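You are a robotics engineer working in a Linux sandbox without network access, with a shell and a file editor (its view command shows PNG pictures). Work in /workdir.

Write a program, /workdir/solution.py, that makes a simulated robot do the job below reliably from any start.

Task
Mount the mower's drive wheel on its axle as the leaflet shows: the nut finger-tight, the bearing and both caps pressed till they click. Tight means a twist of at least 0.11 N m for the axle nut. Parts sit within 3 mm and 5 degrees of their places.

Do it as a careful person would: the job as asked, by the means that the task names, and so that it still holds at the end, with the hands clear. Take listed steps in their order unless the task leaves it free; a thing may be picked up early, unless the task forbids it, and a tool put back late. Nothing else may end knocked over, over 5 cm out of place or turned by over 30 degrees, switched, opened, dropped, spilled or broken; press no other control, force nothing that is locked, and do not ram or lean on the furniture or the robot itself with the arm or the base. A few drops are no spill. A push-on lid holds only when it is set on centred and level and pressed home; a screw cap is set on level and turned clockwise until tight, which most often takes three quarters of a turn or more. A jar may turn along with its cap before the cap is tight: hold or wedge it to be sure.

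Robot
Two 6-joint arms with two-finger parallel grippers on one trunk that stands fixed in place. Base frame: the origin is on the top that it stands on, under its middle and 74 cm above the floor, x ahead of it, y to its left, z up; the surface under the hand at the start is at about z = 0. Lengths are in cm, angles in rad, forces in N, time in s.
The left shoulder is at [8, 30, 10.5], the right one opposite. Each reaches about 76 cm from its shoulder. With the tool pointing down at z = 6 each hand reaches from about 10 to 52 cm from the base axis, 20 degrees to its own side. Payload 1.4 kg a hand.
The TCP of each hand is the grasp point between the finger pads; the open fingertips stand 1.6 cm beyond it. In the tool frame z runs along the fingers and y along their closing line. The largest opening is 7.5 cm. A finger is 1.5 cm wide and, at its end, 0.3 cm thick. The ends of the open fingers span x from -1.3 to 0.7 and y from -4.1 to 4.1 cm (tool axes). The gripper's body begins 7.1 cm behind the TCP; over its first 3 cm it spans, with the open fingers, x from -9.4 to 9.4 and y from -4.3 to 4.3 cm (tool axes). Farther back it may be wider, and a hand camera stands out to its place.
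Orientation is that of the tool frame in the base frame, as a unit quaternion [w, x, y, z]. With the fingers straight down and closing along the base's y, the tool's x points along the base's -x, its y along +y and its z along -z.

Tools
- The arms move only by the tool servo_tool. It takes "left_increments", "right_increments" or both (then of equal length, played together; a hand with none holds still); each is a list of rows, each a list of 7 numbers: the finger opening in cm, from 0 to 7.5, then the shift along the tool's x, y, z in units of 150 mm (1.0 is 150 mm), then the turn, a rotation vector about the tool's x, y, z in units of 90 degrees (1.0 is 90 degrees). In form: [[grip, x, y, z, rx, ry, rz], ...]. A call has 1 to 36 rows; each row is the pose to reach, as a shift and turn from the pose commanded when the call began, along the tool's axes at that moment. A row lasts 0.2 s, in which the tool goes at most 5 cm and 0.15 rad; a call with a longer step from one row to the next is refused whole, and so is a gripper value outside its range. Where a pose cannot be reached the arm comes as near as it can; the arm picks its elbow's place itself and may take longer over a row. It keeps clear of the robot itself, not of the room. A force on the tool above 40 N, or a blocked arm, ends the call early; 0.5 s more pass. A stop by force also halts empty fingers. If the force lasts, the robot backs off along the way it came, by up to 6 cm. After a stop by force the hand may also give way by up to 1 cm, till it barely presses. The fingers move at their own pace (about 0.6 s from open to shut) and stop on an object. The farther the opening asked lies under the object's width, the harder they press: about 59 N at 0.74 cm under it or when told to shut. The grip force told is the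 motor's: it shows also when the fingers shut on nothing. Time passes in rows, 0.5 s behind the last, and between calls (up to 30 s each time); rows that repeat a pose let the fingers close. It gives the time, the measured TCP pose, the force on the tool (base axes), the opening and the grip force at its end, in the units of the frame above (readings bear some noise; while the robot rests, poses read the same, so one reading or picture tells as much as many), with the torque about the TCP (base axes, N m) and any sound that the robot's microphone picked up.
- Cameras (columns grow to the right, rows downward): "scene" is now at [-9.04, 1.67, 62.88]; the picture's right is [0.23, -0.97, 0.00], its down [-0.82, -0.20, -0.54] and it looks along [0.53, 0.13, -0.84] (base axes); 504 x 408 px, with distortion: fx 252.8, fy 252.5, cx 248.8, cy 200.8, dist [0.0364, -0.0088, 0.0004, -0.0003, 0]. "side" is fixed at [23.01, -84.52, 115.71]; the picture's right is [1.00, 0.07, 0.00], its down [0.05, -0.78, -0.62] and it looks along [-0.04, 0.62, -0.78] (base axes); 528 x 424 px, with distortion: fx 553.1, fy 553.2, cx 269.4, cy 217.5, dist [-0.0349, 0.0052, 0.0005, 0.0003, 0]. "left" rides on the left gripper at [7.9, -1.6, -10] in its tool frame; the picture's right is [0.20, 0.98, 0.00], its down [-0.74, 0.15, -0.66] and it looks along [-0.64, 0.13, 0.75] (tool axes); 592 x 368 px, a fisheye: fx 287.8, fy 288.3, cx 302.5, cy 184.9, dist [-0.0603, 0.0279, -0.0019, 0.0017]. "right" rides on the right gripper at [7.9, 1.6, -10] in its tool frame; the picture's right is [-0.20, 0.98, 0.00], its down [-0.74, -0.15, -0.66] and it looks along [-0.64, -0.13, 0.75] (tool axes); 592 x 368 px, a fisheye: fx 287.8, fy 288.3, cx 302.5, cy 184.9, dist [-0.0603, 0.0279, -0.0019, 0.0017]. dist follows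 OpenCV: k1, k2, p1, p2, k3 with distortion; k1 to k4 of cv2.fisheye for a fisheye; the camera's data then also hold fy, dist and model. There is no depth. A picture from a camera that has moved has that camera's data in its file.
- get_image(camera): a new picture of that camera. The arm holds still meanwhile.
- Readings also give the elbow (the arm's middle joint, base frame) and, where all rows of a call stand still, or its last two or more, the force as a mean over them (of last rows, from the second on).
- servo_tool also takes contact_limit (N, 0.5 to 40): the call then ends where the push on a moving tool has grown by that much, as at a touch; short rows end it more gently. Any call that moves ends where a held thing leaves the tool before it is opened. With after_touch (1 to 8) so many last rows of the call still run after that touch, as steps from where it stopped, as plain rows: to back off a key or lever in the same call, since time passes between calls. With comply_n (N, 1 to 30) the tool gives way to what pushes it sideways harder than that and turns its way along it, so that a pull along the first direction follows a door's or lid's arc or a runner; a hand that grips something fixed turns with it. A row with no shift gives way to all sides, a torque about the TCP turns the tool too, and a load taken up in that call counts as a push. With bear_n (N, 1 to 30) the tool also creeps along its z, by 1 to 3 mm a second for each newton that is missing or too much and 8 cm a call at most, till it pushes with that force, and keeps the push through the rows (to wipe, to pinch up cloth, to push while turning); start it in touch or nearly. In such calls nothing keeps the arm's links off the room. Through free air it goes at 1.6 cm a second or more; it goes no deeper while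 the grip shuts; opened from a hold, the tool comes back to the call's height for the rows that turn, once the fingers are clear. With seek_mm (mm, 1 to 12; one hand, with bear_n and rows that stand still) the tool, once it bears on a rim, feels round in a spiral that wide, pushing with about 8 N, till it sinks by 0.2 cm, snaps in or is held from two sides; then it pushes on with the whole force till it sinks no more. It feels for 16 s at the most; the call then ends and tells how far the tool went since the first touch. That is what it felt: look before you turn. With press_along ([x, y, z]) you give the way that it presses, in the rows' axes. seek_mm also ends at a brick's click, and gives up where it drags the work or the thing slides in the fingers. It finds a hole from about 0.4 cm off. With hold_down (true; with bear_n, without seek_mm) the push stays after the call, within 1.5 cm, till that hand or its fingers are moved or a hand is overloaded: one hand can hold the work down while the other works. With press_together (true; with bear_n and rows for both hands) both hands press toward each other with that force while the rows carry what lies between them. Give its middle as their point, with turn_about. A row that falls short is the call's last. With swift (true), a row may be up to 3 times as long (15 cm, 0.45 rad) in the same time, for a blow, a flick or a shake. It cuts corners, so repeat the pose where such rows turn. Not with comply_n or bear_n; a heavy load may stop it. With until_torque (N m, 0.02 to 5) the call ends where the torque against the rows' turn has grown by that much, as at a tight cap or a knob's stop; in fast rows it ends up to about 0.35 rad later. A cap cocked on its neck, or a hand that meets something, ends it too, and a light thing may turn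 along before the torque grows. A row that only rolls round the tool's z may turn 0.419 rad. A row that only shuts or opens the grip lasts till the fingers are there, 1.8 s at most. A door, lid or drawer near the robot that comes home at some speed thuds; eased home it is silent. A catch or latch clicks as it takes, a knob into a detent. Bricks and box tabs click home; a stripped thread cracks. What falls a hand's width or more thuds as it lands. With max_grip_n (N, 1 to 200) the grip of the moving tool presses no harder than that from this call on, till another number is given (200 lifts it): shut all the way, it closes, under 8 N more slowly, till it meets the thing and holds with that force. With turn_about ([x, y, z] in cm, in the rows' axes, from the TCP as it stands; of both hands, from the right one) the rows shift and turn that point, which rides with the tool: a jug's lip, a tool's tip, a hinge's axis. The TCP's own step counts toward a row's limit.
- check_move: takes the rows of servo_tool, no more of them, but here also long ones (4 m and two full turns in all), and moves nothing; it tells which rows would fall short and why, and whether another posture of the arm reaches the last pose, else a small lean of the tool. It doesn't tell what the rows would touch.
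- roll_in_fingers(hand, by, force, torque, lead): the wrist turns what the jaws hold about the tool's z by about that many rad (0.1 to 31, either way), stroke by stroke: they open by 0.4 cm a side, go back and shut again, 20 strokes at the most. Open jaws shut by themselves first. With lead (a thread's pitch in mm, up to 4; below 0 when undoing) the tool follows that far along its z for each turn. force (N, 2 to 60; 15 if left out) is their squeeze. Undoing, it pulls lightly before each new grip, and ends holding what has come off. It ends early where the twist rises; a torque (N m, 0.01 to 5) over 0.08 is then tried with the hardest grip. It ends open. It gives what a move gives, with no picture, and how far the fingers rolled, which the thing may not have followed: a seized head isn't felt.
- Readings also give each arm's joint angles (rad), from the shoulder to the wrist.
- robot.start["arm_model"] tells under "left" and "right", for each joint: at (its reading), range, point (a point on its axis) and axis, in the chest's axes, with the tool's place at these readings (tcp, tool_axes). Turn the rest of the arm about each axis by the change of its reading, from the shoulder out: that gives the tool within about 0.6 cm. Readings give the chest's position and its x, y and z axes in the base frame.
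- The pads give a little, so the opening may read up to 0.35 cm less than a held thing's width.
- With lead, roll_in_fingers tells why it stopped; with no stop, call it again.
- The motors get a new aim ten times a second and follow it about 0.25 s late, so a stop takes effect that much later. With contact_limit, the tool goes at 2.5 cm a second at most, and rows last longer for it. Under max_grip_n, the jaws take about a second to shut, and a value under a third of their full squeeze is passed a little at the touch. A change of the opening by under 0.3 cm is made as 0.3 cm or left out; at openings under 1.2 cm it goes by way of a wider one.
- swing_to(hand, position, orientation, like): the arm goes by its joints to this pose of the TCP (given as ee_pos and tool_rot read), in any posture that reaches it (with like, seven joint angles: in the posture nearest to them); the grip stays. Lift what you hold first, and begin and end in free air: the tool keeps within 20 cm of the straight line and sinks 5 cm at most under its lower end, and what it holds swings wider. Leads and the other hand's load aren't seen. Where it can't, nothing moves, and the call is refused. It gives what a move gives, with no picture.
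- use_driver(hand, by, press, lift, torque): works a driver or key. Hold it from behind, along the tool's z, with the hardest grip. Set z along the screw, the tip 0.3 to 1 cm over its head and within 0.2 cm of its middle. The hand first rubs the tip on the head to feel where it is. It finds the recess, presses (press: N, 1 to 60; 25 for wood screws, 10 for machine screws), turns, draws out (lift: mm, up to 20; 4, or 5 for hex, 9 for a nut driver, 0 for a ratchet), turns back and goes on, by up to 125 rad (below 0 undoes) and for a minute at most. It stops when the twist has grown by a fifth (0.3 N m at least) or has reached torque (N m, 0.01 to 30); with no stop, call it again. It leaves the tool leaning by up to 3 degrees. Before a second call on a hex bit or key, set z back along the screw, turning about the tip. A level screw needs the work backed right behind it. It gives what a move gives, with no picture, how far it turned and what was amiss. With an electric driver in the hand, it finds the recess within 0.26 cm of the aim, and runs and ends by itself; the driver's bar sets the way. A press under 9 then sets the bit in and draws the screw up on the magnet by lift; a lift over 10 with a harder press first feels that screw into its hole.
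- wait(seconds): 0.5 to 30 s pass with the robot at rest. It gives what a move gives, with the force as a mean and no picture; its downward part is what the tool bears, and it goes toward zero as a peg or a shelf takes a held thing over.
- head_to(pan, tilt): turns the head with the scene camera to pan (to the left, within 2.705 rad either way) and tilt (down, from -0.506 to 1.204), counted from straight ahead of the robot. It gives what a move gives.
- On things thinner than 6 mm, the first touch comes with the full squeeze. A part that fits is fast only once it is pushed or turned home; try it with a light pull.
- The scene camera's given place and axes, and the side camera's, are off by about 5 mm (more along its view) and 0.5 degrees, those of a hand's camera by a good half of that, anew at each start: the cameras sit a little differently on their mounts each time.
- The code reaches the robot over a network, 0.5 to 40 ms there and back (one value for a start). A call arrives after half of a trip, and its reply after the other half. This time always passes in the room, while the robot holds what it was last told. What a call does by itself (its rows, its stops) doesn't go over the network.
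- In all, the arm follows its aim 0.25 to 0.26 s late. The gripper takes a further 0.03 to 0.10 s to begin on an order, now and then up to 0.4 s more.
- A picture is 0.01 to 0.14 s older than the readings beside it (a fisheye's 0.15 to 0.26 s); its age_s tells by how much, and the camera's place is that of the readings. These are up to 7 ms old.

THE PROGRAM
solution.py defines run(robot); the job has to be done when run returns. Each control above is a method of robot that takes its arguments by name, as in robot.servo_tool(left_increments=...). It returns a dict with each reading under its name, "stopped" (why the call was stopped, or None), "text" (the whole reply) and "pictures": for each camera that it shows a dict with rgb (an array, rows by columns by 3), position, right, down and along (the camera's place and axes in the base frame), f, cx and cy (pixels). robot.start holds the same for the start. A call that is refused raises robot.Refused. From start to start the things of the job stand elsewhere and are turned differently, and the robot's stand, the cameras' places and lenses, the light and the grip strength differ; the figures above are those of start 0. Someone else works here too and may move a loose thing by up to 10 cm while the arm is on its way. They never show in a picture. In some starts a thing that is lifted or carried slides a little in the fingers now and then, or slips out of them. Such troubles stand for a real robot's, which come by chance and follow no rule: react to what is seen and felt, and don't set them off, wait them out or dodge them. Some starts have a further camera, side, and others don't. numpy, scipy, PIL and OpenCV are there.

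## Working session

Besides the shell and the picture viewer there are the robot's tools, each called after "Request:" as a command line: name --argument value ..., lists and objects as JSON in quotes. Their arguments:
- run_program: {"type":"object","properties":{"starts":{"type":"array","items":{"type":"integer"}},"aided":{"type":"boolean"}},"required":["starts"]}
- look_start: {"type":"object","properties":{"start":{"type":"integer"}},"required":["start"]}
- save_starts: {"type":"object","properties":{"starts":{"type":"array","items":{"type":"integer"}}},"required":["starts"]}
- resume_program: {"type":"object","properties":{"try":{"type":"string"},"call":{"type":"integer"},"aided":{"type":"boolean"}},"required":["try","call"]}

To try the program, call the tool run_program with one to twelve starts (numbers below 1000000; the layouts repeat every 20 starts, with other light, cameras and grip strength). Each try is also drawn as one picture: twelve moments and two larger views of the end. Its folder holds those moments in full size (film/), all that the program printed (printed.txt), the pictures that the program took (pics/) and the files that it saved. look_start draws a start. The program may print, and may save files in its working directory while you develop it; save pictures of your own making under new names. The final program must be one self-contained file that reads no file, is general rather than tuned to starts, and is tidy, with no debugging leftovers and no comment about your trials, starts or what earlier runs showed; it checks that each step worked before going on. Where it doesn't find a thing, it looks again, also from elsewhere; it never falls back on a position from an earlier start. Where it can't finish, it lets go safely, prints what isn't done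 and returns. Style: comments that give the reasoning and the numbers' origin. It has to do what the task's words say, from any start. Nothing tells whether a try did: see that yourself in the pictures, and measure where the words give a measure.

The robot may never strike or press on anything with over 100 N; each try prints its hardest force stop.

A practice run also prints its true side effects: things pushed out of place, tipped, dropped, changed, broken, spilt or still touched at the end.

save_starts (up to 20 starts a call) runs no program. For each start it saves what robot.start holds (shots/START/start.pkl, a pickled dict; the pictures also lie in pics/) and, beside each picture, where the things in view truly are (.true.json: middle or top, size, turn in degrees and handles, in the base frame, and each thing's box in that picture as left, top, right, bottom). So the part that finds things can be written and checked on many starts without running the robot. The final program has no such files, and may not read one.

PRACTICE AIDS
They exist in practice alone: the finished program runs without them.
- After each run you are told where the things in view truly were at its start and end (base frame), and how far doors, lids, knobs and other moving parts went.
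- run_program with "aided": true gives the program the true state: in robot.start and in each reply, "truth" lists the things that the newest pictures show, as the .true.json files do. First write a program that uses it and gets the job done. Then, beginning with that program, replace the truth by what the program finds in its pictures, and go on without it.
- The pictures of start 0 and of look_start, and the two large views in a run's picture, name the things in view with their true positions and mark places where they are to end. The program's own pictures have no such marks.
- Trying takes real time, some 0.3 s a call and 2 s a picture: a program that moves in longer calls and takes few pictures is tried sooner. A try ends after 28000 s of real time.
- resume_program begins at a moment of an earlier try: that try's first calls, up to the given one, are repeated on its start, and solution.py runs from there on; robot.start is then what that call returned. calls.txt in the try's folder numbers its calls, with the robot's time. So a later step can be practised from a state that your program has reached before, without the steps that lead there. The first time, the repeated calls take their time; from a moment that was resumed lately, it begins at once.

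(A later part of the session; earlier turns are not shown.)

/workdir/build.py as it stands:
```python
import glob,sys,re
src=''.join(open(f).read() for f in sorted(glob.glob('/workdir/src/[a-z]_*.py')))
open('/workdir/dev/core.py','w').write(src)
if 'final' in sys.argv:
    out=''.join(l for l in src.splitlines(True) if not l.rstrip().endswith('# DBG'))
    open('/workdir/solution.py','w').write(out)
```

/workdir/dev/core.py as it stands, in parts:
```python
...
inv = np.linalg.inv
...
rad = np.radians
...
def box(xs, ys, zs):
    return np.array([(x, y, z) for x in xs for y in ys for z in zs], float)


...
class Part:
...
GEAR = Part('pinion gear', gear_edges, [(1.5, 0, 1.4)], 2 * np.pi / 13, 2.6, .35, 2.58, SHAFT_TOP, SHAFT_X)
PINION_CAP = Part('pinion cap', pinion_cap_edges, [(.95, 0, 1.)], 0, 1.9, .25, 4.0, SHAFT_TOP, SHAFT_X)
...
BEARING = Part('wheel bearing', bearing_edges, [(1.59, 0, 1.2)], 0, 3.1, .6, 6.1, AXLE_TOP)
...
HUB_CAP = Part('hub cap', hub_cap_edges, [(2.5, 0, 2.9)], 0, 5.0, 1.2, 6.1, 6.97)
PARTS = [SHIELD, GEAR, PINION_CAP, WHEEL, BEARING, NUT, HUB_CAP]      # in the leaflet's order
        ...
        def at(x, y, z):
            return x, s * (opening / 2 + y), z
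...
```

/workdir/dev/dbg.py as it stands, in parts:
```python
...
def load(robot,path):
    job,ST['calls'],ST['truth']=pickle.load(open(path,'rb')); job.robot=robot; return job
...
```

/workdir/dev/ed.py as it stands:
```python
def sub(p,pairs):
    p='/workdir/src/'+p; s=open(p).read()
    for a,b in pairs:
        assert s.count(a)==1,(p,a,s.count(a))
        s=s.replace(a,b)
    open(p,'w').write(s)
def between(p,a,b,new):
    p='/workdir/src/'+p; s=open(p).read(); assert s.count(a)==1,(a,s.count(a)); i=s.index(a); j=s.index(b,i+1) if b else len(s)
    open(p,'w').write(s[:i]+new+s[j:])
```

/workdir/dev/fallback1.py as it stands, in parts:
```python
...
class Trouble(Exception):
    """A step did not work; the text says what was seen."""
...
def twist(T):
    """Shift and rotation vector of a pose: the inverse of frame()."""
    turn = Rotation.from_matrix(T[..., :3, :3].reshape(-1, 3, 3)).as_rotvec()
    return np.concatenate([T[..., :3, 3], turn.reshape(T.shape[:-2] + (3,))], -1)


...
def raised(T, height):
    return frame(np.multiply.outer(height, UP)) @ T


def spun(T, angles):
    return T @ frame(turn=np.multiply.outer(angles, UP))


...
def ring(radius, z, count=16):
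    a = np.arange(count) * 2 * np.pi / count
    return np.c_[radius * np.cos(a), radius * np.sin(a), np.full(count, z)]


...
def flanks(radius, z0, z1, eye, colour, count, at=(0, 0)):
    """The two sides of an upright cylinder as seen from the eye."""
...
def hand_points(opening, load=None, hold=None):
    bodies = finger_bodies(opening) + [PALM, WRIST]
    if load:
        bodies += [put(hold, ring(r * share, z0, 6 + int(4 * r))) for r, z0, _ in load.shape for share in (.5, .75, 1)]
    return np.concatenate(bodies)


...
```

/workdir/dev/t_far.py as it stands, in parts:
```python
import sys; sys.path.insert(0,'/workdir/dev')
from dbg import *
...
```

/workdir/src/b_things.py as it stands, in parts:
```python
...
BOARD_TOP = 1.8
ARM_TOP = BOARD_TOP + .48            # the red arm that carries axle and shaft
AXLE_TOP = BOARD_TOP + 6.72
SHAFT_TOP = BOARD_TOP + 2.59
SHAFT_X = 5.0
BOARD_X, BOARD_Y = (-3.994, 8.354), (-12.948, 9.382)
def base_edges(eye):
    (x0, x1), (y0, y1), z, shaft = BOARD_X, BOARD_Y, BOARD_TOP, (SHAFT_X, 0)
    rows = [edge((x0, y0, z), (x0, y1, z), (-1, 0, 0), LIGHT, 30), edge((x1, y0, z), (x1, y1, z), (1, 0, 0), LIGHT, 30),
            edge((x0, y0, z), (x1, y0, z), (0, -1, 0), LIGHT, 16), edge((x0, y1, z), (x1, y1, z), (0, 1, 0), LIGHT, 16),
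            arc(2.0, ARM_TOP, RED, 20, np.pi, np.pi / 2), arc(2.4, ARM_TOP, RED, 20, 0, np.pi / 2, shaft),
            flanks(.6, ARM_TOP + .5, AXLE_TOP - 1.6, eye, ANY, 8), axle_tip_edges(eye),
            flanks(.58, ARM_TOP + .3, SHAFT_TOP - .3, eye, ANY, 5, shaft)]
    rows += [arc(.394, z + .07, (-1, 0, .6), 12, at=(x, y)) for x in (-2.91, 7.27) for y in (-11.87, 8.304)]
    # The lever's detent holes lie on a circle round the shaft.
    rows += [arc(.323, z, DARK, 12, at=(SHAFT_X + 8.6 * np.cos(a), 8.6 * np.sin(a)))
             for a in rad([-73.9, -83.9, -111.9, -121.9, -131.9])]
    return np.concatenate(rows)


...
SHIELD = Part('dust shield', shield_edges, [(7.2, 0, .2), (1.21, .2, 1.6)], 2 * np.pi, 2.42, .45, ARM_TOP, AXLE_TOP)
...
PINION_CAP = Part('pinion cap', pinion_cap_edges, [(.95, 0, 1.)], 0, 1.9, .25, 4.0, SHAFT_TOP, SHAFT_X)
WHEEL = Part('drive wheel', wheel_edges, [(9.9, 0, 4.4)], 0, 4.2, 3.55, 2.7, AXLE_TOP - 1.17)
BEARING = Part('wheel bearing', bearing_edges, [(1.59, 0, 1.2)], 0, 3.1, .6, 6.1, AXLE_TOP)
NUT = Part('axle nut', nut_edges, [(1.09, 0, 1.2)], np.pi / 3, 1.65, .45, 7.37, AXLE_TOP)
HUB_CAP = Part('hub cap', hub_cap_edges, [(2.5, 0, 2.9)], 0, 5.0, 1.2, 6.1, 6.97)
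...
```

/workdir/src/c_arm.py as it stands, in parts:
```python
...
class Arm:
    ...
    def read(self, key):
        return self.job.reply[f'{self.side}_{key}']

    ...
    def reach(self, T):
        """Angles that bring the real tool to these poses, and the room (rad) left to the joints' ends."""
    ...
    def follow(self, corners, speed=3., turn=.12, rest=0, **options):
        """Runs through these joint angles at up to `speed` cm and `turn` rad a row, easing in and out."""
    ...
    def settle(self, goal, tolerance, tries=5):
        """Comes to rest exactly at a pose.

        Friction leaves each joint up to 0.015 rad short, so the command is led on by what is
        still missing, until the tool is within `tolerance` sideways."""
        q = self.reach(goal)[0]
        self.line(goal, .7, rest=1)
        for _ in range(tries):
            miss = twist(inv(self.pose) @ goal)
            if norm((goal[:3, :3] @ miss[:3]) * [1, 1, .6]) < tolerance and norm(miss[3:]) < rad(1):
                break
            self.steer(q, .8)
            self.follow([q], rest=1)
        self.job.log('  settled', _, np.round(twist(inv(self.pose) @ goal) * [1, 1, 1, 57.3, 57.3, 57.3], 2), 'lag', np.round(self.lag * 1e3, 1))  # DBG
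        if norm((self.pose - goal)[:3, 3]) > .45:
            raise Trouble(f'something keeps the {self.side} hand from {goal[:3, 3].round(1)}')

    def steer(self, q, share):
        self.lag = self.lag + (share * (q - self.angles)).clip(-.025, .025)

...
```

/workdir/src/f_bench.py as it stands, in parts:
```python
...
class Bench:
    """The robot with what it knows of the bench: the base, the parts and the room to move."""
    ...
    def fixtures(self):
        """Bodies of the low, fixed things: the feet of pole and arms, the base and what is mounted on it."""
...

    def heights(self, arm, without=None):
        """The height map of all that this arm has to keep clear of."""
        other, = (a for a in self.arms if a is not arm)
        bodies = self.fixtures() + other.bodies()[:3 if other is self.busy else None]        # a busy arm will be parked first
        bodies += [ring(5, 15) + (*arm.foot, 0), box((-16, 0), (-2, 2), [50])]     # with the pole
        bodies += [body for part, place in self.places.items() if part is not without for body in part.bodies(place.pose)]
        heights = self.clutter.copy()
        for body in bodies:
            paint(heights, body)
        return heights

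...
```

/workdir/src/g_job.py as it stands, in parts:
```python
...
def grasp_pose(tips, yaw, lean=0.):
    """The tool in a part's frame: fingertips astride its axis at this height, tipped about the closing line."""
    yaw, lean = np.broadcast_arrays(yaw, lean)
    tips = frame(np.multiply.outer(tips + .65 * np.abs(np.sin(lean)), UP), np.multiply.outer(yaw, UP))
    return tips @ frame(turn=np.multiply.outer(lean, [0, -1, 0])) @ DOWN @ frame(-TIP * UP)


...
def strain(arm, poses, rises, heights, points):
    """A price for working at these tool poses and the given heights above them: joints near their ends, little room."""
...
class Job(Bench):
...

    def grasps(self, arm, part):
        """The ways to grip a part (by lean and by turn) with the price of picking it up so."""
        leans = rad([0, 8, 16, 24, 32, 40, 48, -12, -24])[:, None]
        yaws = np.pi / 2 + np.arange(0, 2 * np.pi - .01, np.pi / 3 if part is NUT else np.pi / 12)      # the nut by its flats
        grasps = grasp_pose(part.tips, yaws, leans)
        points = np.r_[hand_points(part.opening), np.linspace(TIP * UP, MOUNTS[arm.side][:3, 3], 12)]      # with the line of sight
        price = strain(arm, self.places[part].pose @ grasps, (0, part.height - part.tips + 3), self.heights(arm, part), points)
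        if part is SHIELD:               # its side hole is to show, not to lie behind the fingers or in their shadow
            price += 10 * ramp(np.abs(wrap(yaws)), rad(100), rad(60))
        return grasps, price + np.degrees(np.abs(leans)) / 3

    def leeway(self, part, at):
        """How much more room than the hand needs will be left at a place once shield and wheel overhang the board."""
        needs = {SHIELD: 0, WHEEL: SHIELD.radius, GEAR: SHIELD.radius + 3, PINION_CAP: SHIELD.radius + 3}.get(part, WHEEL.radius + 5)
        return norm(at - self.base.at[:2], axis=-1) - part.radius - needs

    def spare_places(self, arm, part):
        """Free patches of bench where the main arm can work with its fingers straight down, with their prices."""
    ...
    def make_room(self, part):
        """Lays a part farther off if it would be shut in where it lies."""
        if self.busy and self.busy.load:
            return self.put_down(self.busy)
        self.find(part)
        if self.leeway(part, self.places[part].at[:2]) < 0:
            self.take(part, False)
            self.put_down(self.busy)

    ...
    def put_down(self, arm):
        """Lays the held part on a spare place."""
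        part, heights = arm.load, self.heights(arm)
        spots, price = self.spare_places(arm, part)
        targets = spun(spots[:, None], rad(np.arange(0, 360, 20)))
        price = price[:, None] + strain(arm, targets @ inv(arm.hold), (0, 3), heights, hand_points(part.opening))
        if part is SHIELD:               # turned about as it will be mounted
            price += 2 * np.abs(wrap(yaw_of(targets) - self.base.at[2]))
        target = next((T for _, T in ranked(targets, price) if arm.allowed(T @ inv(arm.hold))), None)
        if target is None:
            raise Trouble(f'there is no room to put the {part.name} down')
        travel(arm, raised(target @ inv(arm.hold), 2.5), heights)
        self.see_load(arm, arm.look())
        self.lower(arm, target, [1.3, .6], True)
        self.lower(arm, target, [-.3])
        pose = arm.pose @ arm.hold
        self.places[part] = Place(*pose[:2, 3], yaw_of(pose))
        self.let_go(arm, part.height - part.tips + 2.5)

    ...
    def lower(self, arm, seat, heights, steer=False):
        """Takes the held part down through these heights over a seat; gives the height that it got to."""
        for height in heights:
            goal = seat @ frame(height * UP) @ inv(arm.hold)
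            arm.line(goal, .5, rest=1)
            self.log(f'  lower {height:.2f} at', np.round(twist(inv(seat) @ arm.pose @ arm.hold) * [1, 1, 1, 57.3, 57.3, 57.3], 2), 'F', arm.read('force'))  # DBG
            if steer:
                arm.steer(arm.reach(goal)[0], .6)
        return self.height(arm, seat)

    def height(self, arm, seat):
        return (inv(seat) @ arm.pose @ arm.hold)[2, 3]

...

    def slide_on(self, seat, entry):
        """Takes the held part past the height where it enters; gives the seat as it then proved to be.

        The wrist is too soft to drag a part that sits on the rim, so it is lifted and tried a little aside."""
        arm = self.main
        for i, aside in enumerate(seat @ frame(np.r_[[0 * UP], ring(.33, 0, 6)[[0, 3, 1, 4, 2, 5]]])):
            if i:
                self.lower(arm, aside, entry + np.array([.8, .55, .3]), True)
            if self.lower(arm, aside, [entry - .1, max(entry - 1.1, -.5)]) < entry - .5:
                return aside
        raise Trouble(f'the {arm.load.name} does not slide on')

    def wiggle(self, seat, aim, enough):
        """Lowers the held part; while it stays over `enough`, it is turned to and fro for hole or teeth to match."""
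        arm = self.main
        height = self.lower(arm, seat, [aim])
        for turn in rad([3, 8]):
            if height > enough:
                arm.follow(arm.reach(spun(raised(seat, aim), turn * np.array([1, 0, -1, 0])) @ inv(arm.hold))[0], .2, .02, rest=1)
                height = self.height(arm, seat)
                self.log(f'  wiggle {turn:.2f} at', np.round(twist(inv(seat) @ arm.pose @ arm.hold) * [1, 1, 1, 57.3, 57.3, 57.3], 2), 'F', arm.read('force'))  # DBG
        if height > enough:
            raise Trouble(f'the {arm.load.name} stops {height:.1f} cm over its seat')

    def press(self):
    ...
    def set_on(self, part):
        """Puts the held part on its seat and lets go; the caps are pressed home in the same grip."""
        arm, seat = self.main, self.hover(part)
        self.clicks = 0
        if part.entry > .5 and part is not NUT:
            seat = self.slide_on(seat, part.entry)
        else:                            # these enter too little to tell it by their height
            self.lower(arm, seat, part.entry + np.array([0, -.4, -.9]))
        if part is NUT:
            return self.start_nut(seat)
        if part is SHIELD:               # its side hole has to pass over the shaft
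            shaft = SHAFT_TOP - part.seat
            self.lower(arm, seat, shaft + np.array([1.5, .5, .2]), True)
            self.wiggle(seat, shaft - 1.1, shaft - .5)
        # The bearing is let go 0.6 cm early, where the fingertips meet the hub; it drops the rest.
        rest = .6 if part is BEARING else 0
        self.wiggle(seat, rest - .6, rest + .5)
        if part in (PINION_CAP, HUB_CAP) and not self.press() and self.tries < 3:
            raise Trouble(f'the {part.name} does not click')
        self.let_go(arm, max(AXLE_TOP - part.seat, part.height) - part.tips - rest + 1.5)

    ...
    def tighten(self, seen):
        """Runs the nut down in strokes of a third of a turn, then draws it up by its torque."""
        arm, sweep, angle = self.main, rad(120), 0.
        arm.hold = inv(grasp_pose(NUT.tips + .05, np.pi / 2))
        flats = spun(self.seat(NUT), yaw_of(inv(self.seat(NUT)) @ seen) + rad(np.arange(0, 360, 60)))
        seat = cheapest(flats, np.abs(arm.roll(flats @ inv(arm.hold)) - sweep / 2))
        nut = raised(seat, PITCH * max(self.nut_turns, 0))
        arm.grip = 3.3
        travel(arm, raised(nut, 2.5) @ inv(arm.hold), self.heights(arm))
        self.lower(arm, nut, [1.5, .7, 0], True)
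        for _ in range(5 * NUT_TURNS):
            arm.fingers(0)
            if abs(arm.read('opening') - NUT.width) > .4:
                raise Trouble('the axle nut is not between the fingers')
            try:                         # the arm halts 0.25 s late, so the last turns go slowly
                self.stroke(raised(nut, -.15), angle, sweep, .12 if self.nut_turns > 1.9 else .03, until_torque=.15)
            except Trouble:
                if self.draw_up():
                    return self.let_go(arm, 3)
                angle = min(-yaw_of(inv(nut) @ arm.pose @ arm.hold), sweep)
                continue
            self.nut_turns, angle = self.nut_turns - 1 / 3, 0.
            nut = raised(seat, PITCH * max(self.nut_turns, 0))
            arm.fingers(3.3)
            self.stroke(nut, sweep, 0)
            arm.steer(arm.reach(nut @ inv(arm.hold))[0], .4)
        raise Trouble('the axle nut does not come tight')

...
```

View /tmp/m.png

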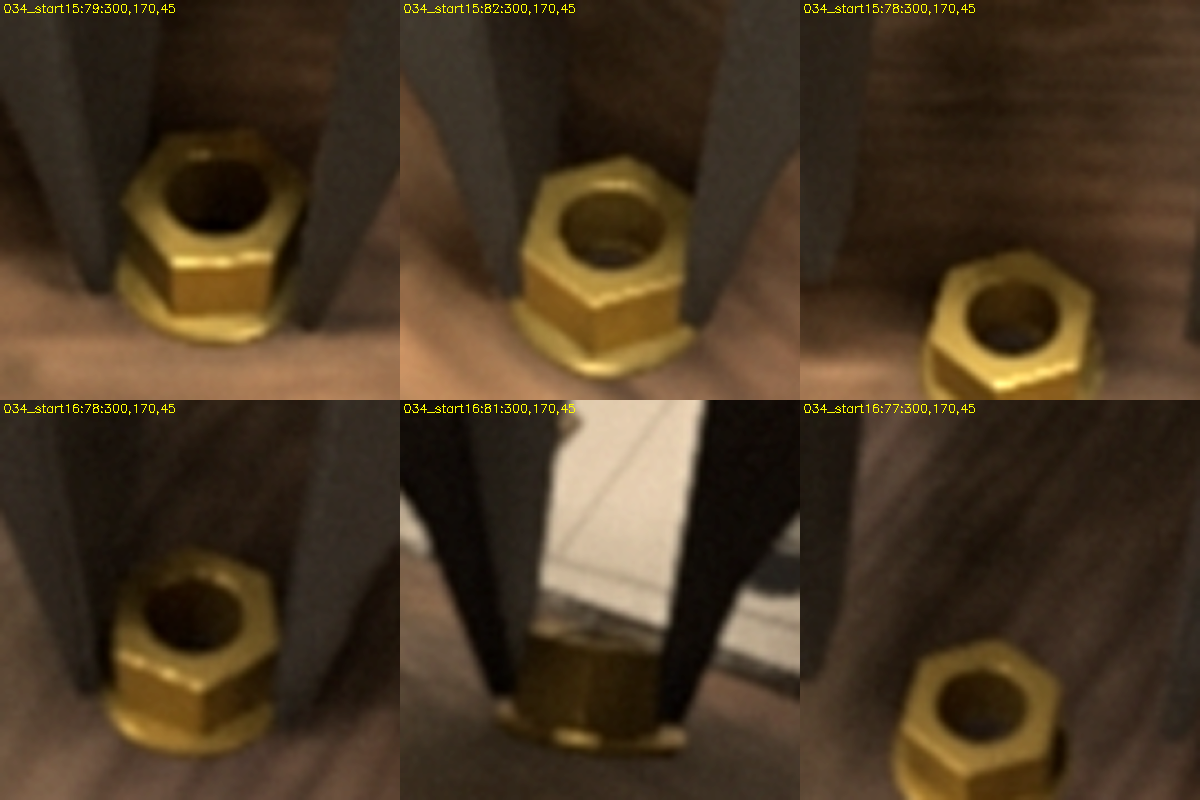

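```bash
cd /workdir && cat > /tmp/e.py <<'E'
import sys; sys.path.insert(0,'/workdir/dev')
from ed import *
sub('b_things.py',[("0, 4.2, 3.55, 2.7,","0, 4.2, 3.68, 2.7,"),("np.pi / 3, 1.65, .45, 7.37","np.pi / 3, 1.65, .58, 7.37")])
sub('c_arm.py',[("        if norm((self.pose - goal)[:3, 3]) > .45:","        if norm((self.pose - goal)[:3, 3]) > 4.5 * tolerance:")])
sub('g_job.py',[("grasp_pose(NUT.tips + .05, np.pi / 2)","grasp_pose(NUT.tips, np.pi / 2)"),
("""            if steer:
                arm.steer(arm.reach(goal)[0], .6)
""","""            if self.height(arm, seat) > height + 1:      # it has met something; each cm more would add 17 N
                break
            if steer:
                arm.steer(arm.reach(goal)[0], .6)
"""),
("""        if part is SHIELD:               # its side hole has to pass over the shaft
            shaft = SHAFT_TOP - part.seat
""","""        if part is SHIELD:               # it has to pass the axle's shoulder, and then its side hole the shaft
            seat, shaft = self.slide_on(seat, SHOULDER - part.seat), SHAFT_TOP - part.seat
""")])
sub('b_things.py',[("SHAFT_TOP = BOARD_TOP + 2.59\n","SHOULDER = AXLE_TOP - 1.6            # where the axle thickens under its thread\nSHAFT_TOP = BOARD_TOP + 2.59\n"),
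("flanks(.6, ARM_TOP + .5, AXLE_TOP - 1.6, eye","flanks(.6, ARM_TOP + .5, SHOULDER, eye")])
E
grep -n "lower" runs/034_start19/log.txt | head -24 | cut -c1-150; grep -n "lower" runs/034_start18/log.txt | head -14 | cut -c1-150
python3 - <<'E'
import pickle
d=pickle.load(open('/workdir/runs/034_start11/cams/084.pkl','rb'))
for k,v in d['truth'].items(): print(v)
E
```

```text
100:[77 149s]   lower 7.94 at [-0.04  0.04  7.86  0.53  0.16 -0.04] F [1.2, -2.5, 0.6]
101:[78 150s]   lower 7.49 at [-0.04  0.01  7.53  0.37  0.18 -0.04] F [1.1, -1.0, 1.7]
102:[79 151s]   lower 7.14 at [-0.05 -0.01  7.15 -0.06 -0.01 -0.01] F [1.0, -2.0, 1.0]
107:[81 152s]   lower 6.84 at [-0.02 -0.04  6.85  0.04 -0.05  0.15] F [0.4, -1.5, 0.7]
108:[82 153s]   lower 6.59 at [ 0.02 -0.    6.64  0.05 -0.04  0.24] F [0.1, -2.3, 1.4]
109:[83 154s]   lower 6.14 at [-0.03  0.05  6.1   0.07  0.11  0.22] F [0.8, -2.8, 0.7]
110:[84 156s]   lower 5.14 at [ 0.12  0.01  5.23 -0.13 -0.19  0.18] F [0.1, -1.1, -0.1]
111:[85 158s]   lower 3.61 at [ 0.08 -0.01  4.89 -0.51 -0.65  0.08] F [1.1, -0.1, 11.1]
112:[86 160s]   lower 2.61 at [ 0.03 -0.06  4.68 -1.34 -1.27  0.16] F [-2.1, 3.3, 24.5]
113:[87 162s]   lower 2.31 at [-0.03  0.04  4.46 -1.32 -1.22  0.57] F [-4.4, 4.0, 34.9]
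125:[93 169s]   lower 7.94 at [ 0.13 -0.13  7.5   0.17  0.35 -0.31] F [3.1, -0.4, 1.5]
127:[94 170s]   lower 7.49 at [ 0.02 -0.    7.33  0.17  0.34 -0.31] F [2.5, -1.0, 0.8]
129:[95 171s]   lower 7.14 at [-0.01  0.    7.04  0.23  0.16  0.13] F [2.9, -0.1, 0.6]
135:[97 172s]   lower 6.84 at [-0.    0.02  6.84 -0.   -0.31  0.07] F [1.5, -0.4, 0.5]
137:[98 173s]   lower 6.59 at [ 0.11  0.04  6.84 -0.02 -0.47  0.09] F [-1.0, 0.4, 1.5]
139:[99 174s]   lower 6.14 at [ 0.01  0.11  6.15  0.08 -0.24  0.06] F [0.3, 0.6, 0.1]
141:[100 176s]   lower 5.14 at [-0.01  0.03  5.24 -0.09 -0.4  -0.08] F [0.3, 0.2, 0.2]
143:[101 178s]   lower 3.61 at [-0.02  0.03  4.9  -0.57 -1.05  0.17] F [0.3, 1.4, 14.0]
145:[102 180s]   lower 2.61 at [ 0.05  0.08  4.64 -0.91 -1.14  0.42] F [-3.0, 1.9, 25.5]
147:[103 182s]   lower 2.31 at [-0.13 -0.07  0.65  0.41  1.14  0.61] F [-0.9, 0.2, 2.5]
149:[104 183s]   lower 1.01 at [-0.1  -0.02  0.41  0.14  0.93  0.64] F [-0.6, -1.1, 4.1]
151:[105 184s]   lower -0.60 at [-0.1  -0.07 -0.12  0.1   0.61  0.59] F [1.0, 0.9, 15.4]
194:[130 220s]   lower 3.51 at [-0.25 -0.15  3.17 -0.04 -0.29 -0.46] F [1.3, -1.4, 0.8]
196:[131 221s]   lower 3.06 at [-0.06 -0.03  2.69  0.05 -0.36 -0.24] F [1.4, -2.1, 0.7]
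113:[113 238s]   lower 1.30 at [-0.17 -0.08  1.72 -0.42  0.39 -0.3 ] F [0.2, -0.1, 1.0]
114:[114 239s]   lower 0.60 at [ 0.01  0.    0.57  0.02  0.13 -0.13] F [0.1, -1.1, 0.7]
115:[115 241s]   lower -0.30 at [-0.11 -0.08  0.09  0.03  0.13 -0.04] F [1.6, 0.3, 3.8]
137:[140 288s]   lower 1.30 at [-0.02  0.17  1.72 -0.02  0.35  0.19] F [0.5, 0.9, 0.8]
138:[141 290s]   lower 0.60 at [ 0.05  0.04  0.86 -0.04  0.25 -0.27] F [-0.3, 0.2, 0.8]
139:[142 292s]   lower -0.30 at [-0.04  0.02 -0.11 -0.04  0.24 -0.27] F [0.4, 1.5, 2.5]
161:[164 334s]   lower 7.94 at [ 0.01 -0.07  8.32 -0.32  0.04  0.01] F [0.4, -1.5, 1.3]
162:[165 335s]   lower 7.49 at [-0.01 -0.09  7.5  -0.15 -0.12  0.02] F [0.3, -0.7, 0.7]
163:[166 336s]   lower 7.14 at [-0.15  0.02  6.94  0.01  0.2   0.02] F [1.2, 0.3, 0.5]
168:[168 337s]   lower 6.84 at [ 0.05 -0.06  6.9  -0.18 -0.03  0.16] F [-0.5, -0.9, 0.6]
169:[169 338s]   lower 6.59 at [-0.02 -0.08  6.54 -0.09 -0.11 -0.  ] F [-0.2, 0.3, 0.8]
170:[170 339s]   lower 6.14 at [ 0.03 -0.07  6.19 -0.26 -0.12 -0.08] F [0.4, -0.3, 0.9]
171:[171 341s]   lower 5.14 at [ 0.02 -0.1   5.26 -0.26 -0.11 -0.08] F [-0.8, 0.7, 0.5]
172:[172 342s]   lower 3.61 at [ 0.    0.03  3.68 -0.09 -0.11 -0.  ] F [0.0, 0.1, -0.2]
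{'name': 'dust shield', 'centre': [26.5, 16.0, 3.1], 'size': [14.3, 14.4, 1.6], 'yaw': -91.0, 'tilt': 0, 'foot_top_z': [2.3, 3.9]}
{'name': 'pinion gear', 'centre': [31.5, 16.0, 3.3], 'size': [2.5, 2.6, 1.4], 'yaw': -40.0, 'tilt': 0, 'foot_top_z': [2.6, 4.0]}
{'name': 'drive wheel', 'centre': [26.5, 16.0, 4.9], 'size': [19.8, 19.8, 4.4], 'yaw': -81.0, 'tilt': 0, 'foot_top_z': [2.7, 7.1]}
{'name': 'pinion cap', 'centre': [31.5, 16.0, 4.5], 'size': [1.9, 1.9, 1.0], 'yaw': -51.0, 'tilt': 0, 'foot_top_z': [4.0, 5.0]}
{'name': 'wheel bearing', 'centre': [26.5, 16.0, 6.7], 'size': [3.1, 3.1, 1.2], 'yaw': -112.0, 'tilt': 0, 'foot_top_z': [6.1, 7.3]}
{'name': 'axle nut', 'centre': [18.9, 0.3, 1.0], 'size': [2.0, 2.0, 1.2], 'yaw': -173.0, 'tilt': 104, 'foot_top_z': [-0.5, 2.5]}
{'name': 'hub cap', 'centre': [23.7, -23.1, 1.5], 'size': [5.0, 5.0, 2.9], 'yaw': 162.0, 'tilt': 0, 'foot_top_z': [0.0, 2.9]}
{'name': 'carburetor', 'centre': [35.7, -49.5, 2.6], 'size': [6.4, 7.5, 5.2], 'yaw': -102.0, 'tilt': 0, 'foot_top_z': [0.0, 5.2]}
{'name': 'wheel leaflet', 'centre': [60.9, 14.9, 13.3], 'size': [42.0, 19.3, 26.5], 'yaw': -91.0, 'tilt': 0, 'foot_top_z': [0.0, 26.5]}
{'name': 'hank of rope', 'centre': [64.0, -33.0, 4.4], 'size': [26.7, 8.7, 8.9], 'yaw': -84.0, 'tilt': 0, 'foot_top_z': [0.0, 8.9]}
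{'name': 'insulator block', 'centre': [25.7, -49.3, 0.7], 'size': [6.0, 5.7, 1.4], 'yaw': -82.0, 'tilt': 0, 'foot_top_z': [0.0, 1.4]}
{'name': 'spacer plate', 'centre': [38.5, -60.0, 1.6], 'size': [5.9, 3.3, 0.4], 'yaw': -90.0, 'tilt': 0, 'foot_top_z': [1.4, 1.8]}
{'name': 'carburetor gasket', 'centre': [32.0, -60.0, 1.5], 'size': [6.1, 3.5, 0.2], 'yaw': -90.0, 'tilt': 0, 'foot_top_z': [1.4, 1.6]}
{'name': 'gasket stand', 'centre': [32.0, -60.0, 0.7], 'size': [3.8, 17.0, 1.4], 'yaw': -90.0, 'tilt': 0, 'foot_top_z': [0.0, 1.4]}
{'name': 'port gasket', 'centre': [25.5, -60.0, 1.5], 'size': [6.1, 3.5, 0.2], 'yaw': -90.0, 'tilt': 0, 'foot_top_z': [1.4, 1.6]}
{'name': 'paint can', 'centre': [61.0, 64.0, 7.9], 'size': [15.0, 15.0, 15.8], 'yaw': -70.0, 'tilt': 0, 'foot_top_z': [0.0, 15.8]}
```

```bash
cd /workdir && sed -n 80,165p runs/034_start19/log.txt | grep -v calibrate | cut -c1-170; for d in runs/03[24]_start*; do echo $d $(grep -h "lower 3.61\|lower 5.14" $d/log.txt | head -2 | sed 's/.*lower//' | cut -c1-34,48-80); done
```

```text
[55 118s] == saved before_dust_shield at call 55 real 316
[56 118s] choose dust shield 12 left True lean 16
[56 118s]   travel left 55 [[26.0, 30.0, 16.0], [28.2, -5.7, 8.0], [31.5, -11.0, 6.3]]
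[58 126s]   fit 26 pic 26 dust shield: share 0.84 seen 0.85 [ 31.48 -10.68   0.    -0.53   0.21  29.84]
[59 126s] choose dust shield 10 left True lean 16
[59 126s]   travel left 6 [[31.4, -10.2, 4.9]]
[63 134s]   settled 1 [-0.21  0.04 -0.24 -0.24 -0.45 -0.08] lag [  1.1 -14.9   1.6  -2.2   3.3   2.6]
[64 134s]   fit 27 pic 27 dust shield: share 0.75 seen 0.88 [ 31.6  -10.66  -0.06  -0.2    0.01  30.6 ]
[70 140s]   settled 4 [ 0.15  0.02 -0.02  0.07  0.09  0.08] lag [ 3.4  7.4 -4.  -4.9  3.7  0. ]
[72 142s]   load moved [ 0.03  0.05 -0.12 -0.08  0.22  0.31] opening 2.45
[72 142s]   fit 28 pic 28 held dust shield: share 0.68 seen 0.83 [ 31.64 -10.58  -0.15  -0.31   0.09  30.41]
[74 144s]   load moved [ 0.01  0.01 -0.01 -0.03  0.05  0.22] opening 2.45
[74 144s]   fit 29 pic 29 held dust shield: share 0.68 seen 0.83 [ 31.55 -10.43   2.16   0.43   0.36  30.61]
[74 144s]   travel left 41 [[21.9, 16.4, 13.0]]
[76 148s]   load moved [-0.02 -0.01 -0.    0.09 -0.31 -0.4 ] opening 2.45
[76 148s]   fit 30 pic 30 held dust shield: share 0.75 seen 0.84 [22.06 16.04 10.76  0.42 -0.74 -0.07]
[76 148s]   seat moved [ 0.04  0.    0.01  0.01 -0.01 -0.03] 4
[76 148s]   fit 31 pic 30 seat: share 1.00 seen 0.01 [21.88 16.24  0.01  0.01 -0.01  0.07]
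[77 149s]   lower 7.94 at [-0.04  0.04  7.86  0.53  0.16 -0.04] F [1.2, -2.5, 0.6]
[78 150s]   lower 7.49 at [-0.04  0.01  7.53  0.37  0.18 -0.04] F [1.1, -1.0, 1.7]
[79 151s]   lower 7.14 at [-0.05 -0.01  7.15 -0.06 -0.01 -0.01] F [1.0, -2.0, 1.0]
[80 151s]   load moved [ 0.01 -0.    0.02  0.13  0.13  0.23] opening 2.45
[80 151s]   fit 32 pic 31 held dust shield: share 0.73 seen 0.81 [21.87 16.26  9.49 -0.02  0.06  0.27]
[80 151s]   seat moved [ 0.02  0.    0.01  0.   -0.   -0.01] 5
[80 151s]   fit 33 pic 31 seat: share 1.00 seen 0.02 [21.86 16.24  0.01  0.   -0.    0.09]
[81 152s]   lower 6.84 at [-0.02 -0.04  6.85  0.04 -0.05  0.15] F [0.4, -1.5, 0.7]
[82 153s]   lower 6.59 at [ 0.02 -0.    6.64  0.05 -0.04  0.24] F [0.1, -2.3, 1.4]
[83 154s]   lower 6.14 at [-0.03  0.05  6.1   0.07  0.11  0.22] F [0.8, -2.8, 0.7]
[84 156s]   lower 5.14 at [ 0.12  0.01  5.23 -0.13 -0.19  0.18] F [0.1, -1.1, -0.1]
[85 158s]   lower 3.61 at [ 0.08 -0.01  4.89 -0.51 -0.65  0.08] F [1.1, -0.1, 11.1]
[86 160s]   lower 2.61 at [ 0.03 -0.06  4.68 -1.34 -1.27  0.16] F [-2.1, 3.3, 24.5]
[87 162s]   lower 2.31 at [-0.03  0.04  4.46 -1.32 -1.22  0.57] F [-4.4, 4.0, 34.9]
[88 163s]    call servo_tool {} stopped: stopped in row 4 (left hand): the force on the tool passed its limit at 44 N (the readings are from after the stop); the commande
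[88 163s] TROUBLE dust shield the left arm was stopped: stopped in row 4 (left hand): the force on the tool passed its limit at 44 N (the readings are from after the stop
[89 164s]    call servo_tool {} stopped: None {'stops so far': '1, the hardest at 44 N'}
[90 165s]    call servo_tool {} stopped: None {'stops so far': '1, the hardest at 44 N'}
[90 165s]   travel left 4 [[21.7, 16.5, 12.0], [21.9, 16.4, 13.0], [21.9, 16.4, 13.0]]
[91 167s]    call servo_tool {} stopped: None {'stops so far': '1, the hardest at 44 N'}
[92 167s]   load moved [-0.02  0.01  0.07 -0.19  0.61 -1.41] opening 2.45
[92 167s]   fit 34 pic 32 held dust shield: share 0.74 seen 0.83 [21.96 16.24 10.33 -0.1   0.83 -1.24]
[92 167s]   seat moved [-0.01 -0.   -0.01  0.    0.   -0.  ] 4
[92 167s]   fit 35 pic 32 seat: share 1.00 seen 0.01 [21.83 16.24 -0.01  0.    0.    0.1 ]
[93 169s]    call servo_tool {} stopped: None {'stops so far': '1, the hardest at 44 N'}
[93 169s]   lower 7.94 at [ 0.13 -0.13  7.5   0.17  0.35 -0.31] F [3.1, -0.4, 1.5]
[94 170s]    call servo_tool {} stopped: None {'stops so far': '1, the hardest at 44 N'}
[94 170s]   lower 7.49 at [ 0.02 -0.    7.33  0.17  0.34 -0.31] F [2.5, -1.0, 0.8]
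[95 171s]    call servo_tool {} stopped: None {'stops so far': '1, the hardest at 44 N'}
[95 171s]   lower 7.14 at [-0.01  0.    7.04  0.23  0.16  0.13] F [2.9, -0.1, 0.6]
[96 171s]   load moved [ 0.01  0.01  0.01  0.08  0.07 -0.05] opening 2.45
[96 171s]   fit 36 pic 33 held dust shield: share 0.72 seen 0.83 [21.92 16.26  9.37  0.17  0.14  0.2 ]
[96 171s]   seat moved [-0.01 -0.   -0.   -0.01  0.    0.02] 4
[96 171s]   fit 37 pic 33 seat: share 1.00 seen 0.01 [21.84 16.24 -0.   -0.01  0.    0.12]
[97 172s]    call servo_tool {} stopped: None {'stops so far': '1, the hardest at 44 N'}
[97 172s]   lower 6.84 at [-0.    0.02  6.84 -0.   -0.31  0.07] F [1.5, -0.4, 0.5]
[98 173s]    call servo_tool {} stopped: None {'stops so far': '1, the hardest at 44 N'}
[98 173s]   lower 6.59 at [ 0.11  0.04  6.84 -0.02 -0.47  0.09] F [-1.0, 0.4, 1.5]
[99 174s]    call servo_tool {} stopped: None {'stops so far': '1, the hardest at 44 N'}
[99 174s]   lower 6.14 at [ 0.01  0.11  6.15  0.08 -0.24  0.06] F [0.3, 0.6, 0.1]
[100 176s]    call servo_tool {} stopped: None {'stops so far': '1, the hardest at 44 N'}
[100 176s]   lower 5.14 at [-0.01  0.03  5.24 -0.09 -0.4  -0.08] F [0.3, 0.2, 0.2]
[101 178s]    call servo_tool {} stopped: None {'stops so far': '1, the hardest at 44 N'}
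[101 178s]   lower 3.61 at [-0.02  0.03  4.9  -0.57 -1.05  0.17] F [0.3, 1.4, 14.0]
[102 180s]    call servo_tool {} stopped: None {'stops so far': '1, the hardest at 44 N'}
[102 180s]   lower 2.61 at [ 0.05  0.08  4.64 -0.91 -1.14  0.42] F [-3.0, 1.9, 25.5]
[103 182s]    call servo_tool {} stopped: None {'stops so far': '1, the hardest at 44 N'}
[103 182s]   lower 2.31 at [-0.13 -0.07  0.65  0.41  1.14  0.61] F [-0.9, 0.2, 2.5]
[104 183s]    call servo_tool {} stopped: None {'stops so far': '1, the hardest at 44 N'}
[104 183s]   lower 1.01 at [-0.1  -0.02  0.41  0.14  0.93  0.64] F [-0.6, -1.1, 4.1]
[105 184s]    call servo_tool {} stopped: None {'stops so far': '1, the hardest at 44 N'}
[105 184s]   lower -0.60 at [-0.1  -0.07 -0.12  0.1   0.61  0.59] F [1.0, 0.9, 15.4]
[106 186s]    call servo_tool {} stopped: None {'stops so far': '1, the hardest at 44 N'}
[107 189s]    call servo_tool {} stopped: None {'stops so far': '1, the hardest at 44 N'}
[107 189s]   travel left 10 [[21.7, 16.4, 12.0], [21.8, 16.2, 13.5], [21.8, 16.2, 13.5]]
[108 193s]    call servo_tool {} stopped: None {'stops so far': '1, the hardest at 44 N'}
[109 193s]   seat moved [ 0.02  0.02  0.01  0.1  -0.05 -0.1 ] 130
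[109 193s]   fit 38 pic 34 seat: share 0.96 seen 0.47 [21.86 16.26  0.01  0.1  -0.05 -0.  ]
[109 193s]   fit 39 pic 34 seated dust shield: share 0.81 seen 0.90 [21.8  16.33  2.29 -0.06 -0.69  0.62]
[109 193s]   seated [-0.06  0.07  0.   -0.16 -0.64  0.62]
[109 193s] == saved before_pinion_gear at call 109 real 454
[110 193s] choose pinion gear 9 left True lean 0
[110 193s]   travel left 25 [[21.8, 16.2, 13.5], [17.6, 0.6, 8.0], [17.6, 0.6, 6.0]]
[111 198s]    call servo_tool {} stopped: None {'stops so far': '1, the hardest at 44 N'}
[112 198s]   fit 40 pic 35 pinion gear: share 0.93 seen 1.00 [17.77  0.73 -0.06 -0.05 -0.01 18.07]
runs/032_start12 5.14 at [0.06 0.07 5.23 0.28 0.063, 0.6, -0.2] 3.61 at [0.03 0.03 3.79 0.12 0.06, -0.4, 0.7]
runs/032_start2 5.14 at [ 0.1 0.01 5.39 0.09 F [0.2, 0.0, 0.5] 3.61 at [ 0.09 0.07 3.86 0.24 F [0.0, -0.9, 0.7]
runs/032_start4 5.14 at [ 0.05 -0.02 5.22 -0.2 F [1.8, 0.6, 1.4] 3.61 at [ 0.19 0.03 3.96 -0.19 F [0.3, -0.3, 1.5]
runs/032_start5 5.14 at [-0.03 0.02 5.18 -0.11 F [0.6, -0.5, 0.9] 3.61 at [ 0.03 -0.02 3.84 -0.22 F [0.5, -0.6, 0.3]
runs/032_start6 5.14 at [ 0.08 0.13 5.16 -0. F [1.7, -1.4, 1.2] 3.61 at [ 0.13 0.04 4.9 -0.91 F [2.7, -2.8, 8.9]
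runs/032_start9 5.14 at [ 0.02 -0.02 5.11 -0.24 F [-1.0, 0.6, 1.1] 3.61 at [ 0.03 0.02 3.56 -0.13 F [-0.4, -0.3, 0.8]
runs/034_start10 5.14 at [ 0.13 -0.05 5.46 -0.5 F [-0.3, -0.7, 1.0] 3.61 at [ 0.04 -0.03 4.05 -0.43 F [0.6, 0.6, 0.6]
runs/034_start108 5.14 at [-0.06 0. 5.1 -0.01 F [-0.9, 0.7, 0.7] 3.61 at [ 0.02 -0. 3.54 0.05 F [0.3, 0.3, 0.2]
runs/034_start11 5.14 at [ 0.11 -0.12 5.34 -0.45 F [-0.4, 0.4, 0.7] 3.61 at [ 0.01 -0.11 3.87 -0.36 F [1.0, 0.1, 1.1]
runs/034_start13 5.14 at [ 0.08 -0.05 5.3 -0.09 F [-0.5, -0.6, 0.7] 3.61 at [ 0.03 0. 3.83 -0.09 F [-1.5, -0.3, 0.1]
runs/034_start14 5.14 at [ 0.06 -0. 5.21 -0.09 F [-0.9, -0.5, 1.4] 3.61 at [ 0.07 0.02 3.75 -0.09 F [0.4, 0.5, 1.5]
runs/034_start15 5.14 at [ 0.03 -0.17 5.17 0. F [-0.4, 0.0, 1.3] 3.61 at [ 0.06 -0.19 3.84 -0.05 F [-0.3, -0.1, 2.5]
runs/034_start16 5.14 at [ 0.02 -0.03 5.22 -0.2 F [-0.4, 0.3, 1.2] 3.61 at [ 0.05 -0.01 3.7 0.03 F [0.0, -0.2, -0.3]
runs/034_start17 5.14 at [-0.03 0.07 5.09 0.06 F [-0.2, 0.3, 0.6] 3.61 at [-0.05 -0.03 3.58 -0.29 F [1.4, -0.2, 1.7]
runs/034_start18 5.14 at [ 0.02 -0.1 5.26 -0.26 F [-0.8, 0.7, 0.5] 3.61 at [ 0. 0.03 3.68 -0.09 F [0.0, 0.1, -0.2]
runs/034_start19 5.14 at [ 0.12 0.01 5.23 -0.13 F [0.1, -1.1, -0.1] 3.61 at [ 0.08 -0.01 4.89 -0.51 F [1.1, -0.1, 11.1]
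runs/034_start9 5.14 at [-0.02 -0. 5.21 0.15 F [2.7, -2.7, 2.1] 3.61 at [ 0.02 0.03 3.91 0.19 F [-0.5, -1.9, 0.2]
```

```bash
cd /workdir && cat > /tmp/e.py <<'E'
import sys; sys.path.insert(0,'/workdir/dev')
from ed import *
sub('b_things.py',[("0, 4.2, 3.55, 2.7,","0, 4.2, 3.68, 2.7,"),("np.pi / 3, 1.65, .45, 7.37","np.pi / 3, 1.65, .58, 7.37"),
("SHAFT_TOP = BOARD_TOP + 2.59\n","THREAD = 1.22                        # its length; under it the axle is thicker\nSHAFT_TOP = BOARD_TOP + 2.59\n")])
sub('c_arm.py',[("        if norm((self.pose - goal)[:3, 3]) > .45:","        if norm((self.pose - goal)[:3, 3]) > 4.5 * tolerance:")])
sub('g_job.py',[("grasp_pose(NUT.tips + .05, np.pi / 2)","grasp_pose(NUT.tips, np.pi / 2)"),
("""            if steer:
                arm.steer(arm.reach(goal)[0], .6)
""","""            if self.height(arm, seat) > height + 1:      # it has met something; each cm more would add 15 N
                break
            if steer:
                arm.steer(arm.reach(goal)[0], .6)
"""),
("""    def slide_on(self, seat, entry):""","""    def slide_on(self, seat, entry, step):"""),
("ring(.33, 0, 6)","ring(step, 0, 6)"),
("so it is lifted and tried a little aside","so it is lifted and tried a step aside"),
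("seat = self.slide_on(seat, part.entry)","seat = self.slide_on(seat, part.entry, .33)"),
("""        if part is SHIELD:               # its side hole has to pass over the shaft
""","""        if part in (SHIELD, WHEEL):      # under the thread their holes have only 0.05 cm of play
            seat = self.slide_on(seat, part.entry - THREAD, .17)
        if part is SHIELD:               # its side hole has to pass over the shaft
"""),
("""        height = self.lower(arm, seat, [aim])
        for turn in rad([3, 8]):
            if height > enough:
                arm.follow(arm.reach(spun(raised(seat, aim), turn * np.array([1, 0, -1, 0])) @ inv(arm.hold))[0], .2, .02, rest=1)
                height = self.height(arm, seat)
                self.log(f'  wiggle {turn:.2f} at', np.round(twist(inv(seat) @ arm.pose @ arm.hold) * [1, 1, 1, 57.3, 57.3, 57.3], 2), 'F', arm.read('force'))  # DBG
        if height > enough:
            raise Trouble(f'the {arm.load.name} stops {height:.1f} cm over its seat')
""","""        for turn in rad([0, 3, 8, 8]):
            if turn:
                poses = spun(raised(seat, max(aim, self.height(arm, seat) - 1.2)), turn * np.array([1, 0, -1, 0]))
                arm.follow(arm.reach(poses @ inv(arm.hold))[0], .2, .02, rest=1)
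                self.log(f'  wiggle {turn:.2f} at', np.round(twist(inv(seat) @ arm.pose @ arm.hold) * [1, 1, 1, 57.3, 57.3, 57.3], 2), 'F', arm.read('force'))  # DBG
            height = self.lower(arm, seat, np.arange(aim, max(self.height(arm, seat) - .5, aim + .1), 1.3)[::-1])
            if height < enough:
                return
        raise Trouble(f'the {arm.load.name} stops {height:.1f} cm over its seat')
""")])
E
python3 /tmp/e.py; grep -h "wiggle" runs/03[24]_start*/log.txt | cut -c1-120 | head -30; grep -A14 "lower 6.35\|lower 5.00" runs/034_start18/log.txt | grep -v "calibrate\|fit\|moved" | cut -c1-140 | head -20; python3 - <<'E'
import pickle
st=pickle.load(open('/workdir/shots/2/start.pkl','rb')); print(st['arm_model']['left']['range'])
E
```

```text
[289 516s]   lower 6.35 at [-0.13 -0.12  5.78 -0.51  0.83  0.07] F [1.5, 0.4, -3.9]
[290 517s]   lower 5.90 at [-0.04 -0.03  5.51 -0.38  0.65  0.07] F [2.4, -1.2, -2.0]
[291 518s]   lower 5.55 at [-0.06 -0.06  5.36 -0.38  0.65  0.07] F [2.7, -1.1, -2.9]
[293 519s]   lower 5.25 at [-0.01  0.02  5.11 -0.16  0.52  0.08] F [2.4, -1.2, -3.1]
[294 520s]   lower 5.00 at [-0.03  0.04  4.92 -0.06  0.17  0.07] F [2.5, -1.7, -3.5]
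[295 521s]   lower 4.55 at [-0.02  0.04  4.51  0.    0.08  0.08] F [1.9, -2.4, -2.5]
[296 522s]   lower 3.55 at [ 0.07 -0.    3.62 -0.02 -0.07 -0.04] F [1.0, -1.4, -3.2]
[297 526s]   lower -0.60 at [ 0.14  0.04 -0.04  0.48 -0.83 -0.07] F [2.4, -1.7, -0.4]
[299 529s]   travel left 5 [[31.0, 15.3, 12.0], [31.2, 15.4, 13.5], [31.2, 15.4, 13.5]]
[301 532s]   seated [ 0.13  0.09 -0.11  0.17 -0.03  0.  ]
[301 532s] == saved before_wheel_bearing at call 301 real 849
[302 532s] choose wheel bearing 7 left True lean 16
[302 532s]   travel left 37 [[31.2, 15.4, 13.5], [24.6, -7.6, 12.0], [27.2, -12.7, 5.9]]
[305 536s] choose wheel bearing 7 left True lean 16
[[-2.58309, 3.01942], [-1.53589, 2.05949], [0.0, 0.0], [0.03491, 3.05433], [-1.53589, 1.53589], [0.03491, 3.10669], [-2.05949, 2.05949]]
```

```bash
cd /workdir && cat > /tmp/e.py <<'E'
import sys; sys.path.insert(0,'/workdir/dev')
from ed import *
# clutter is cleared only for convincing or confirmed sightings; first looks keep clear of what may stand there
sub('f_bench.py',[
("""    def heights(self, arm, without=None):
        \"\"\"The height map of all that this arm has to keep clear of.\"\"\"
        other, = (a for a in self.arms if a is not arm)
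        bodies = self.fixtures() + other.bodies()[:3 if other is self.busy else None]        # a busy arm will be parked first
        bodies += [ring(5, 15) + (*arm.foot, 0), box((-16, 0), (-2, 2), [50])]     # with the pole
        bodies += [body for part, place in self.places.items() if part is not without for body in part.bodies(place.pose)]
""","""    def heights(self, arm, without=None, ahead=False):
        \"\"\"The height map of all that this arm has to keep clear of: now, or `ahead` when that part's turn has come.\"\"\"
        other, = (a for a in self.arms if a is not arm)
        bodies = self.fixtures() + other.bodies()[:3 if other is self.busy else None]        # a busy arm will be parked first
        bodies += [ring(5, 15) + (*arm.foot, 0), box((-16, 0), (-2, 2), [50])]     # with the pole
        poses = {part: place.pose for part, place in self.places.items() if part is not without}
        if ahead:
            poses.update({part: self.base.pose @ part.place for part in PARTS[:PARTS.index(without)]})
        bodies += [body for part, pose in poses.items() for body in part.bodies(pose)]
"""),
])
sub('g_job.py',[
("""    def grasps(self, arm, part):""","""    def grasps(self, arm, part, ahead=False):"""),
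("""        price = strain(arm, self.places[part].pose @ grasps, (0, part.height - part.tips + 3), self.heights(arm, part), points)
""","""        heights = self.heights(arm, part, ahead)
        price = strain(arm, self.places[part].pose @ grasps, (0, part.height - part.tips + 3), heights, points)
"""),
("""        if self.leeway(part, self.places[part].at[:2]) < 0:
""","""        now, then = (min(self.grasps(arm, part, ahead)[1].min() for arm in self.arms) for ahead in (False, True))
        if self.leeway(part, self.places[part].at[:2]) < 0 or then > now + 15:
"""),
("""        part, heights = arm.load, self.heights(arm)
        spots, price = self.spare_places(arm, part)
        targets = spun(spots[:, None], rad(np.arange(0, 360, 20)))
        price = price[:, None] + strain(arm, targets @ inv(arm.hold), (0, 3), heights, hand_points(part.opening))
""","""        part, heights = arm.load, self.heights(arm)
        spots, price = self.spare_places(arm, part)
        targets = spun(spots[:, None], rad(np.arange(0, 360, 20)))
        room = np.maximum(heights, self.heights(arm, part, True))        # it is to be within reach later, too
        price = price[:, None] + strain(arm, targets @ inv(arm.hold), (0, 3), room, hand_points(part.opening))
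""")])
E
python3 /tmp/e.py; python3 build.py; cat > dev/t_room.py <<'E'
import sys,glob; sys.path.insert(0,'/workdir/dev')
from dbg import *
Bench.log=lambda s,*a:None
for d in sorted(glob.glob('/workdir/runs/03[24]_start*')):
    try: job=load(None,d+'/state_surveyed.pkl')
    except Exception as e: print(d,e); continue
    out=[]
    for part in (WHEEL, GEAR, PINION_CAP, BEARING, NUT, HUB_CAP):
        if part in job.places:
            now, then = (min(job.grasps(arm, part, ahead)[1].min() for arm in job.arms) for ahead in (False, True))
            l=job.leeway(part,job.places[part].at[:2])
            out.append(f"{part.name.split()[-1][:4]} {now:.0f}/{then:.0f}{'L' if l<0 else ''}{'P' if then>now+15 else ''}")
    print(d[-11:],' | '.join(out),flush=True)
E
time python3 dev/t_room.py
```

```text
032_start12 whee 3/3 | cap 8/8 | bear 20/141LP | nut 2/2 | cap 15/15
/032_start2 whee 4/4 | gear 12/16 | cap 2/2 | bear 4/8L | nut 14/14 | cap 2/2
/032_start4 gear 1/1 | cap 2/2 | bear 1/1 | nut 2/2 | cap 2/2
/032_start5 gear 3/3 | cap 14/12 | bear 3/3 | nut 2/12L | cap 2/2
/032_start6 whee 3/3 | gear 7/7 | cap 6/6 | bear 2/2 | nut 3/3 | cap 5/5
/032_start9 whee 12/12 | gear 13/13 | cap 5/10L | bear 30/30 | nut 78/78 | cap 6/6
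034_start10 gear 4/4 | cap 2/2 | bear 6/24LP | nut 2/2 | cap 2/2
34_start108 whee 3/3 | gear 15/15 | cap 2/2 | bear 7/6 | nut 11/12 | cap 6/6
034_start11 whee 3/3 | gear 9/12L | cap 2/2 | bear 24/43P | nut 3/3 | cap 2/2
034_start13 whee 5/5 | gear 8/8 | cap 2/2 | bear 3/3 | nut 2/2 | cap 4/4
034_start14 gear 123/59 | cap 6/6 | bear 24/24 | nut 5/5 | cap 3/3
034_start15 gear 7/7 | cap 46/265LP | bear 5/5 | nut 2/2 | cap 3/3
034_start16 gear 2/2 | cap 7/7 | bear 6/3 | nut 93/113P | cap 2/2
034_start17 gear 2/2 | cap 3/3 | bear 86/525P | nut 19/19 | cap 7/15L
034_start18 gear 20/20 | cap 4/4 | bear 2/2 | nut 10/10L | cap 6/6
034_start19 gear 7/7 | cap 7/7 | bear 17/17 | nut 9/9 | cap 2/2
/034_start9 whee 12/12 | gear 9/9 | cap 6/10L | bear 19/19 | nut 16/16 | cap 6/6
real	0m32.407s
user	0m25.557s
sys	0m1.325s
```

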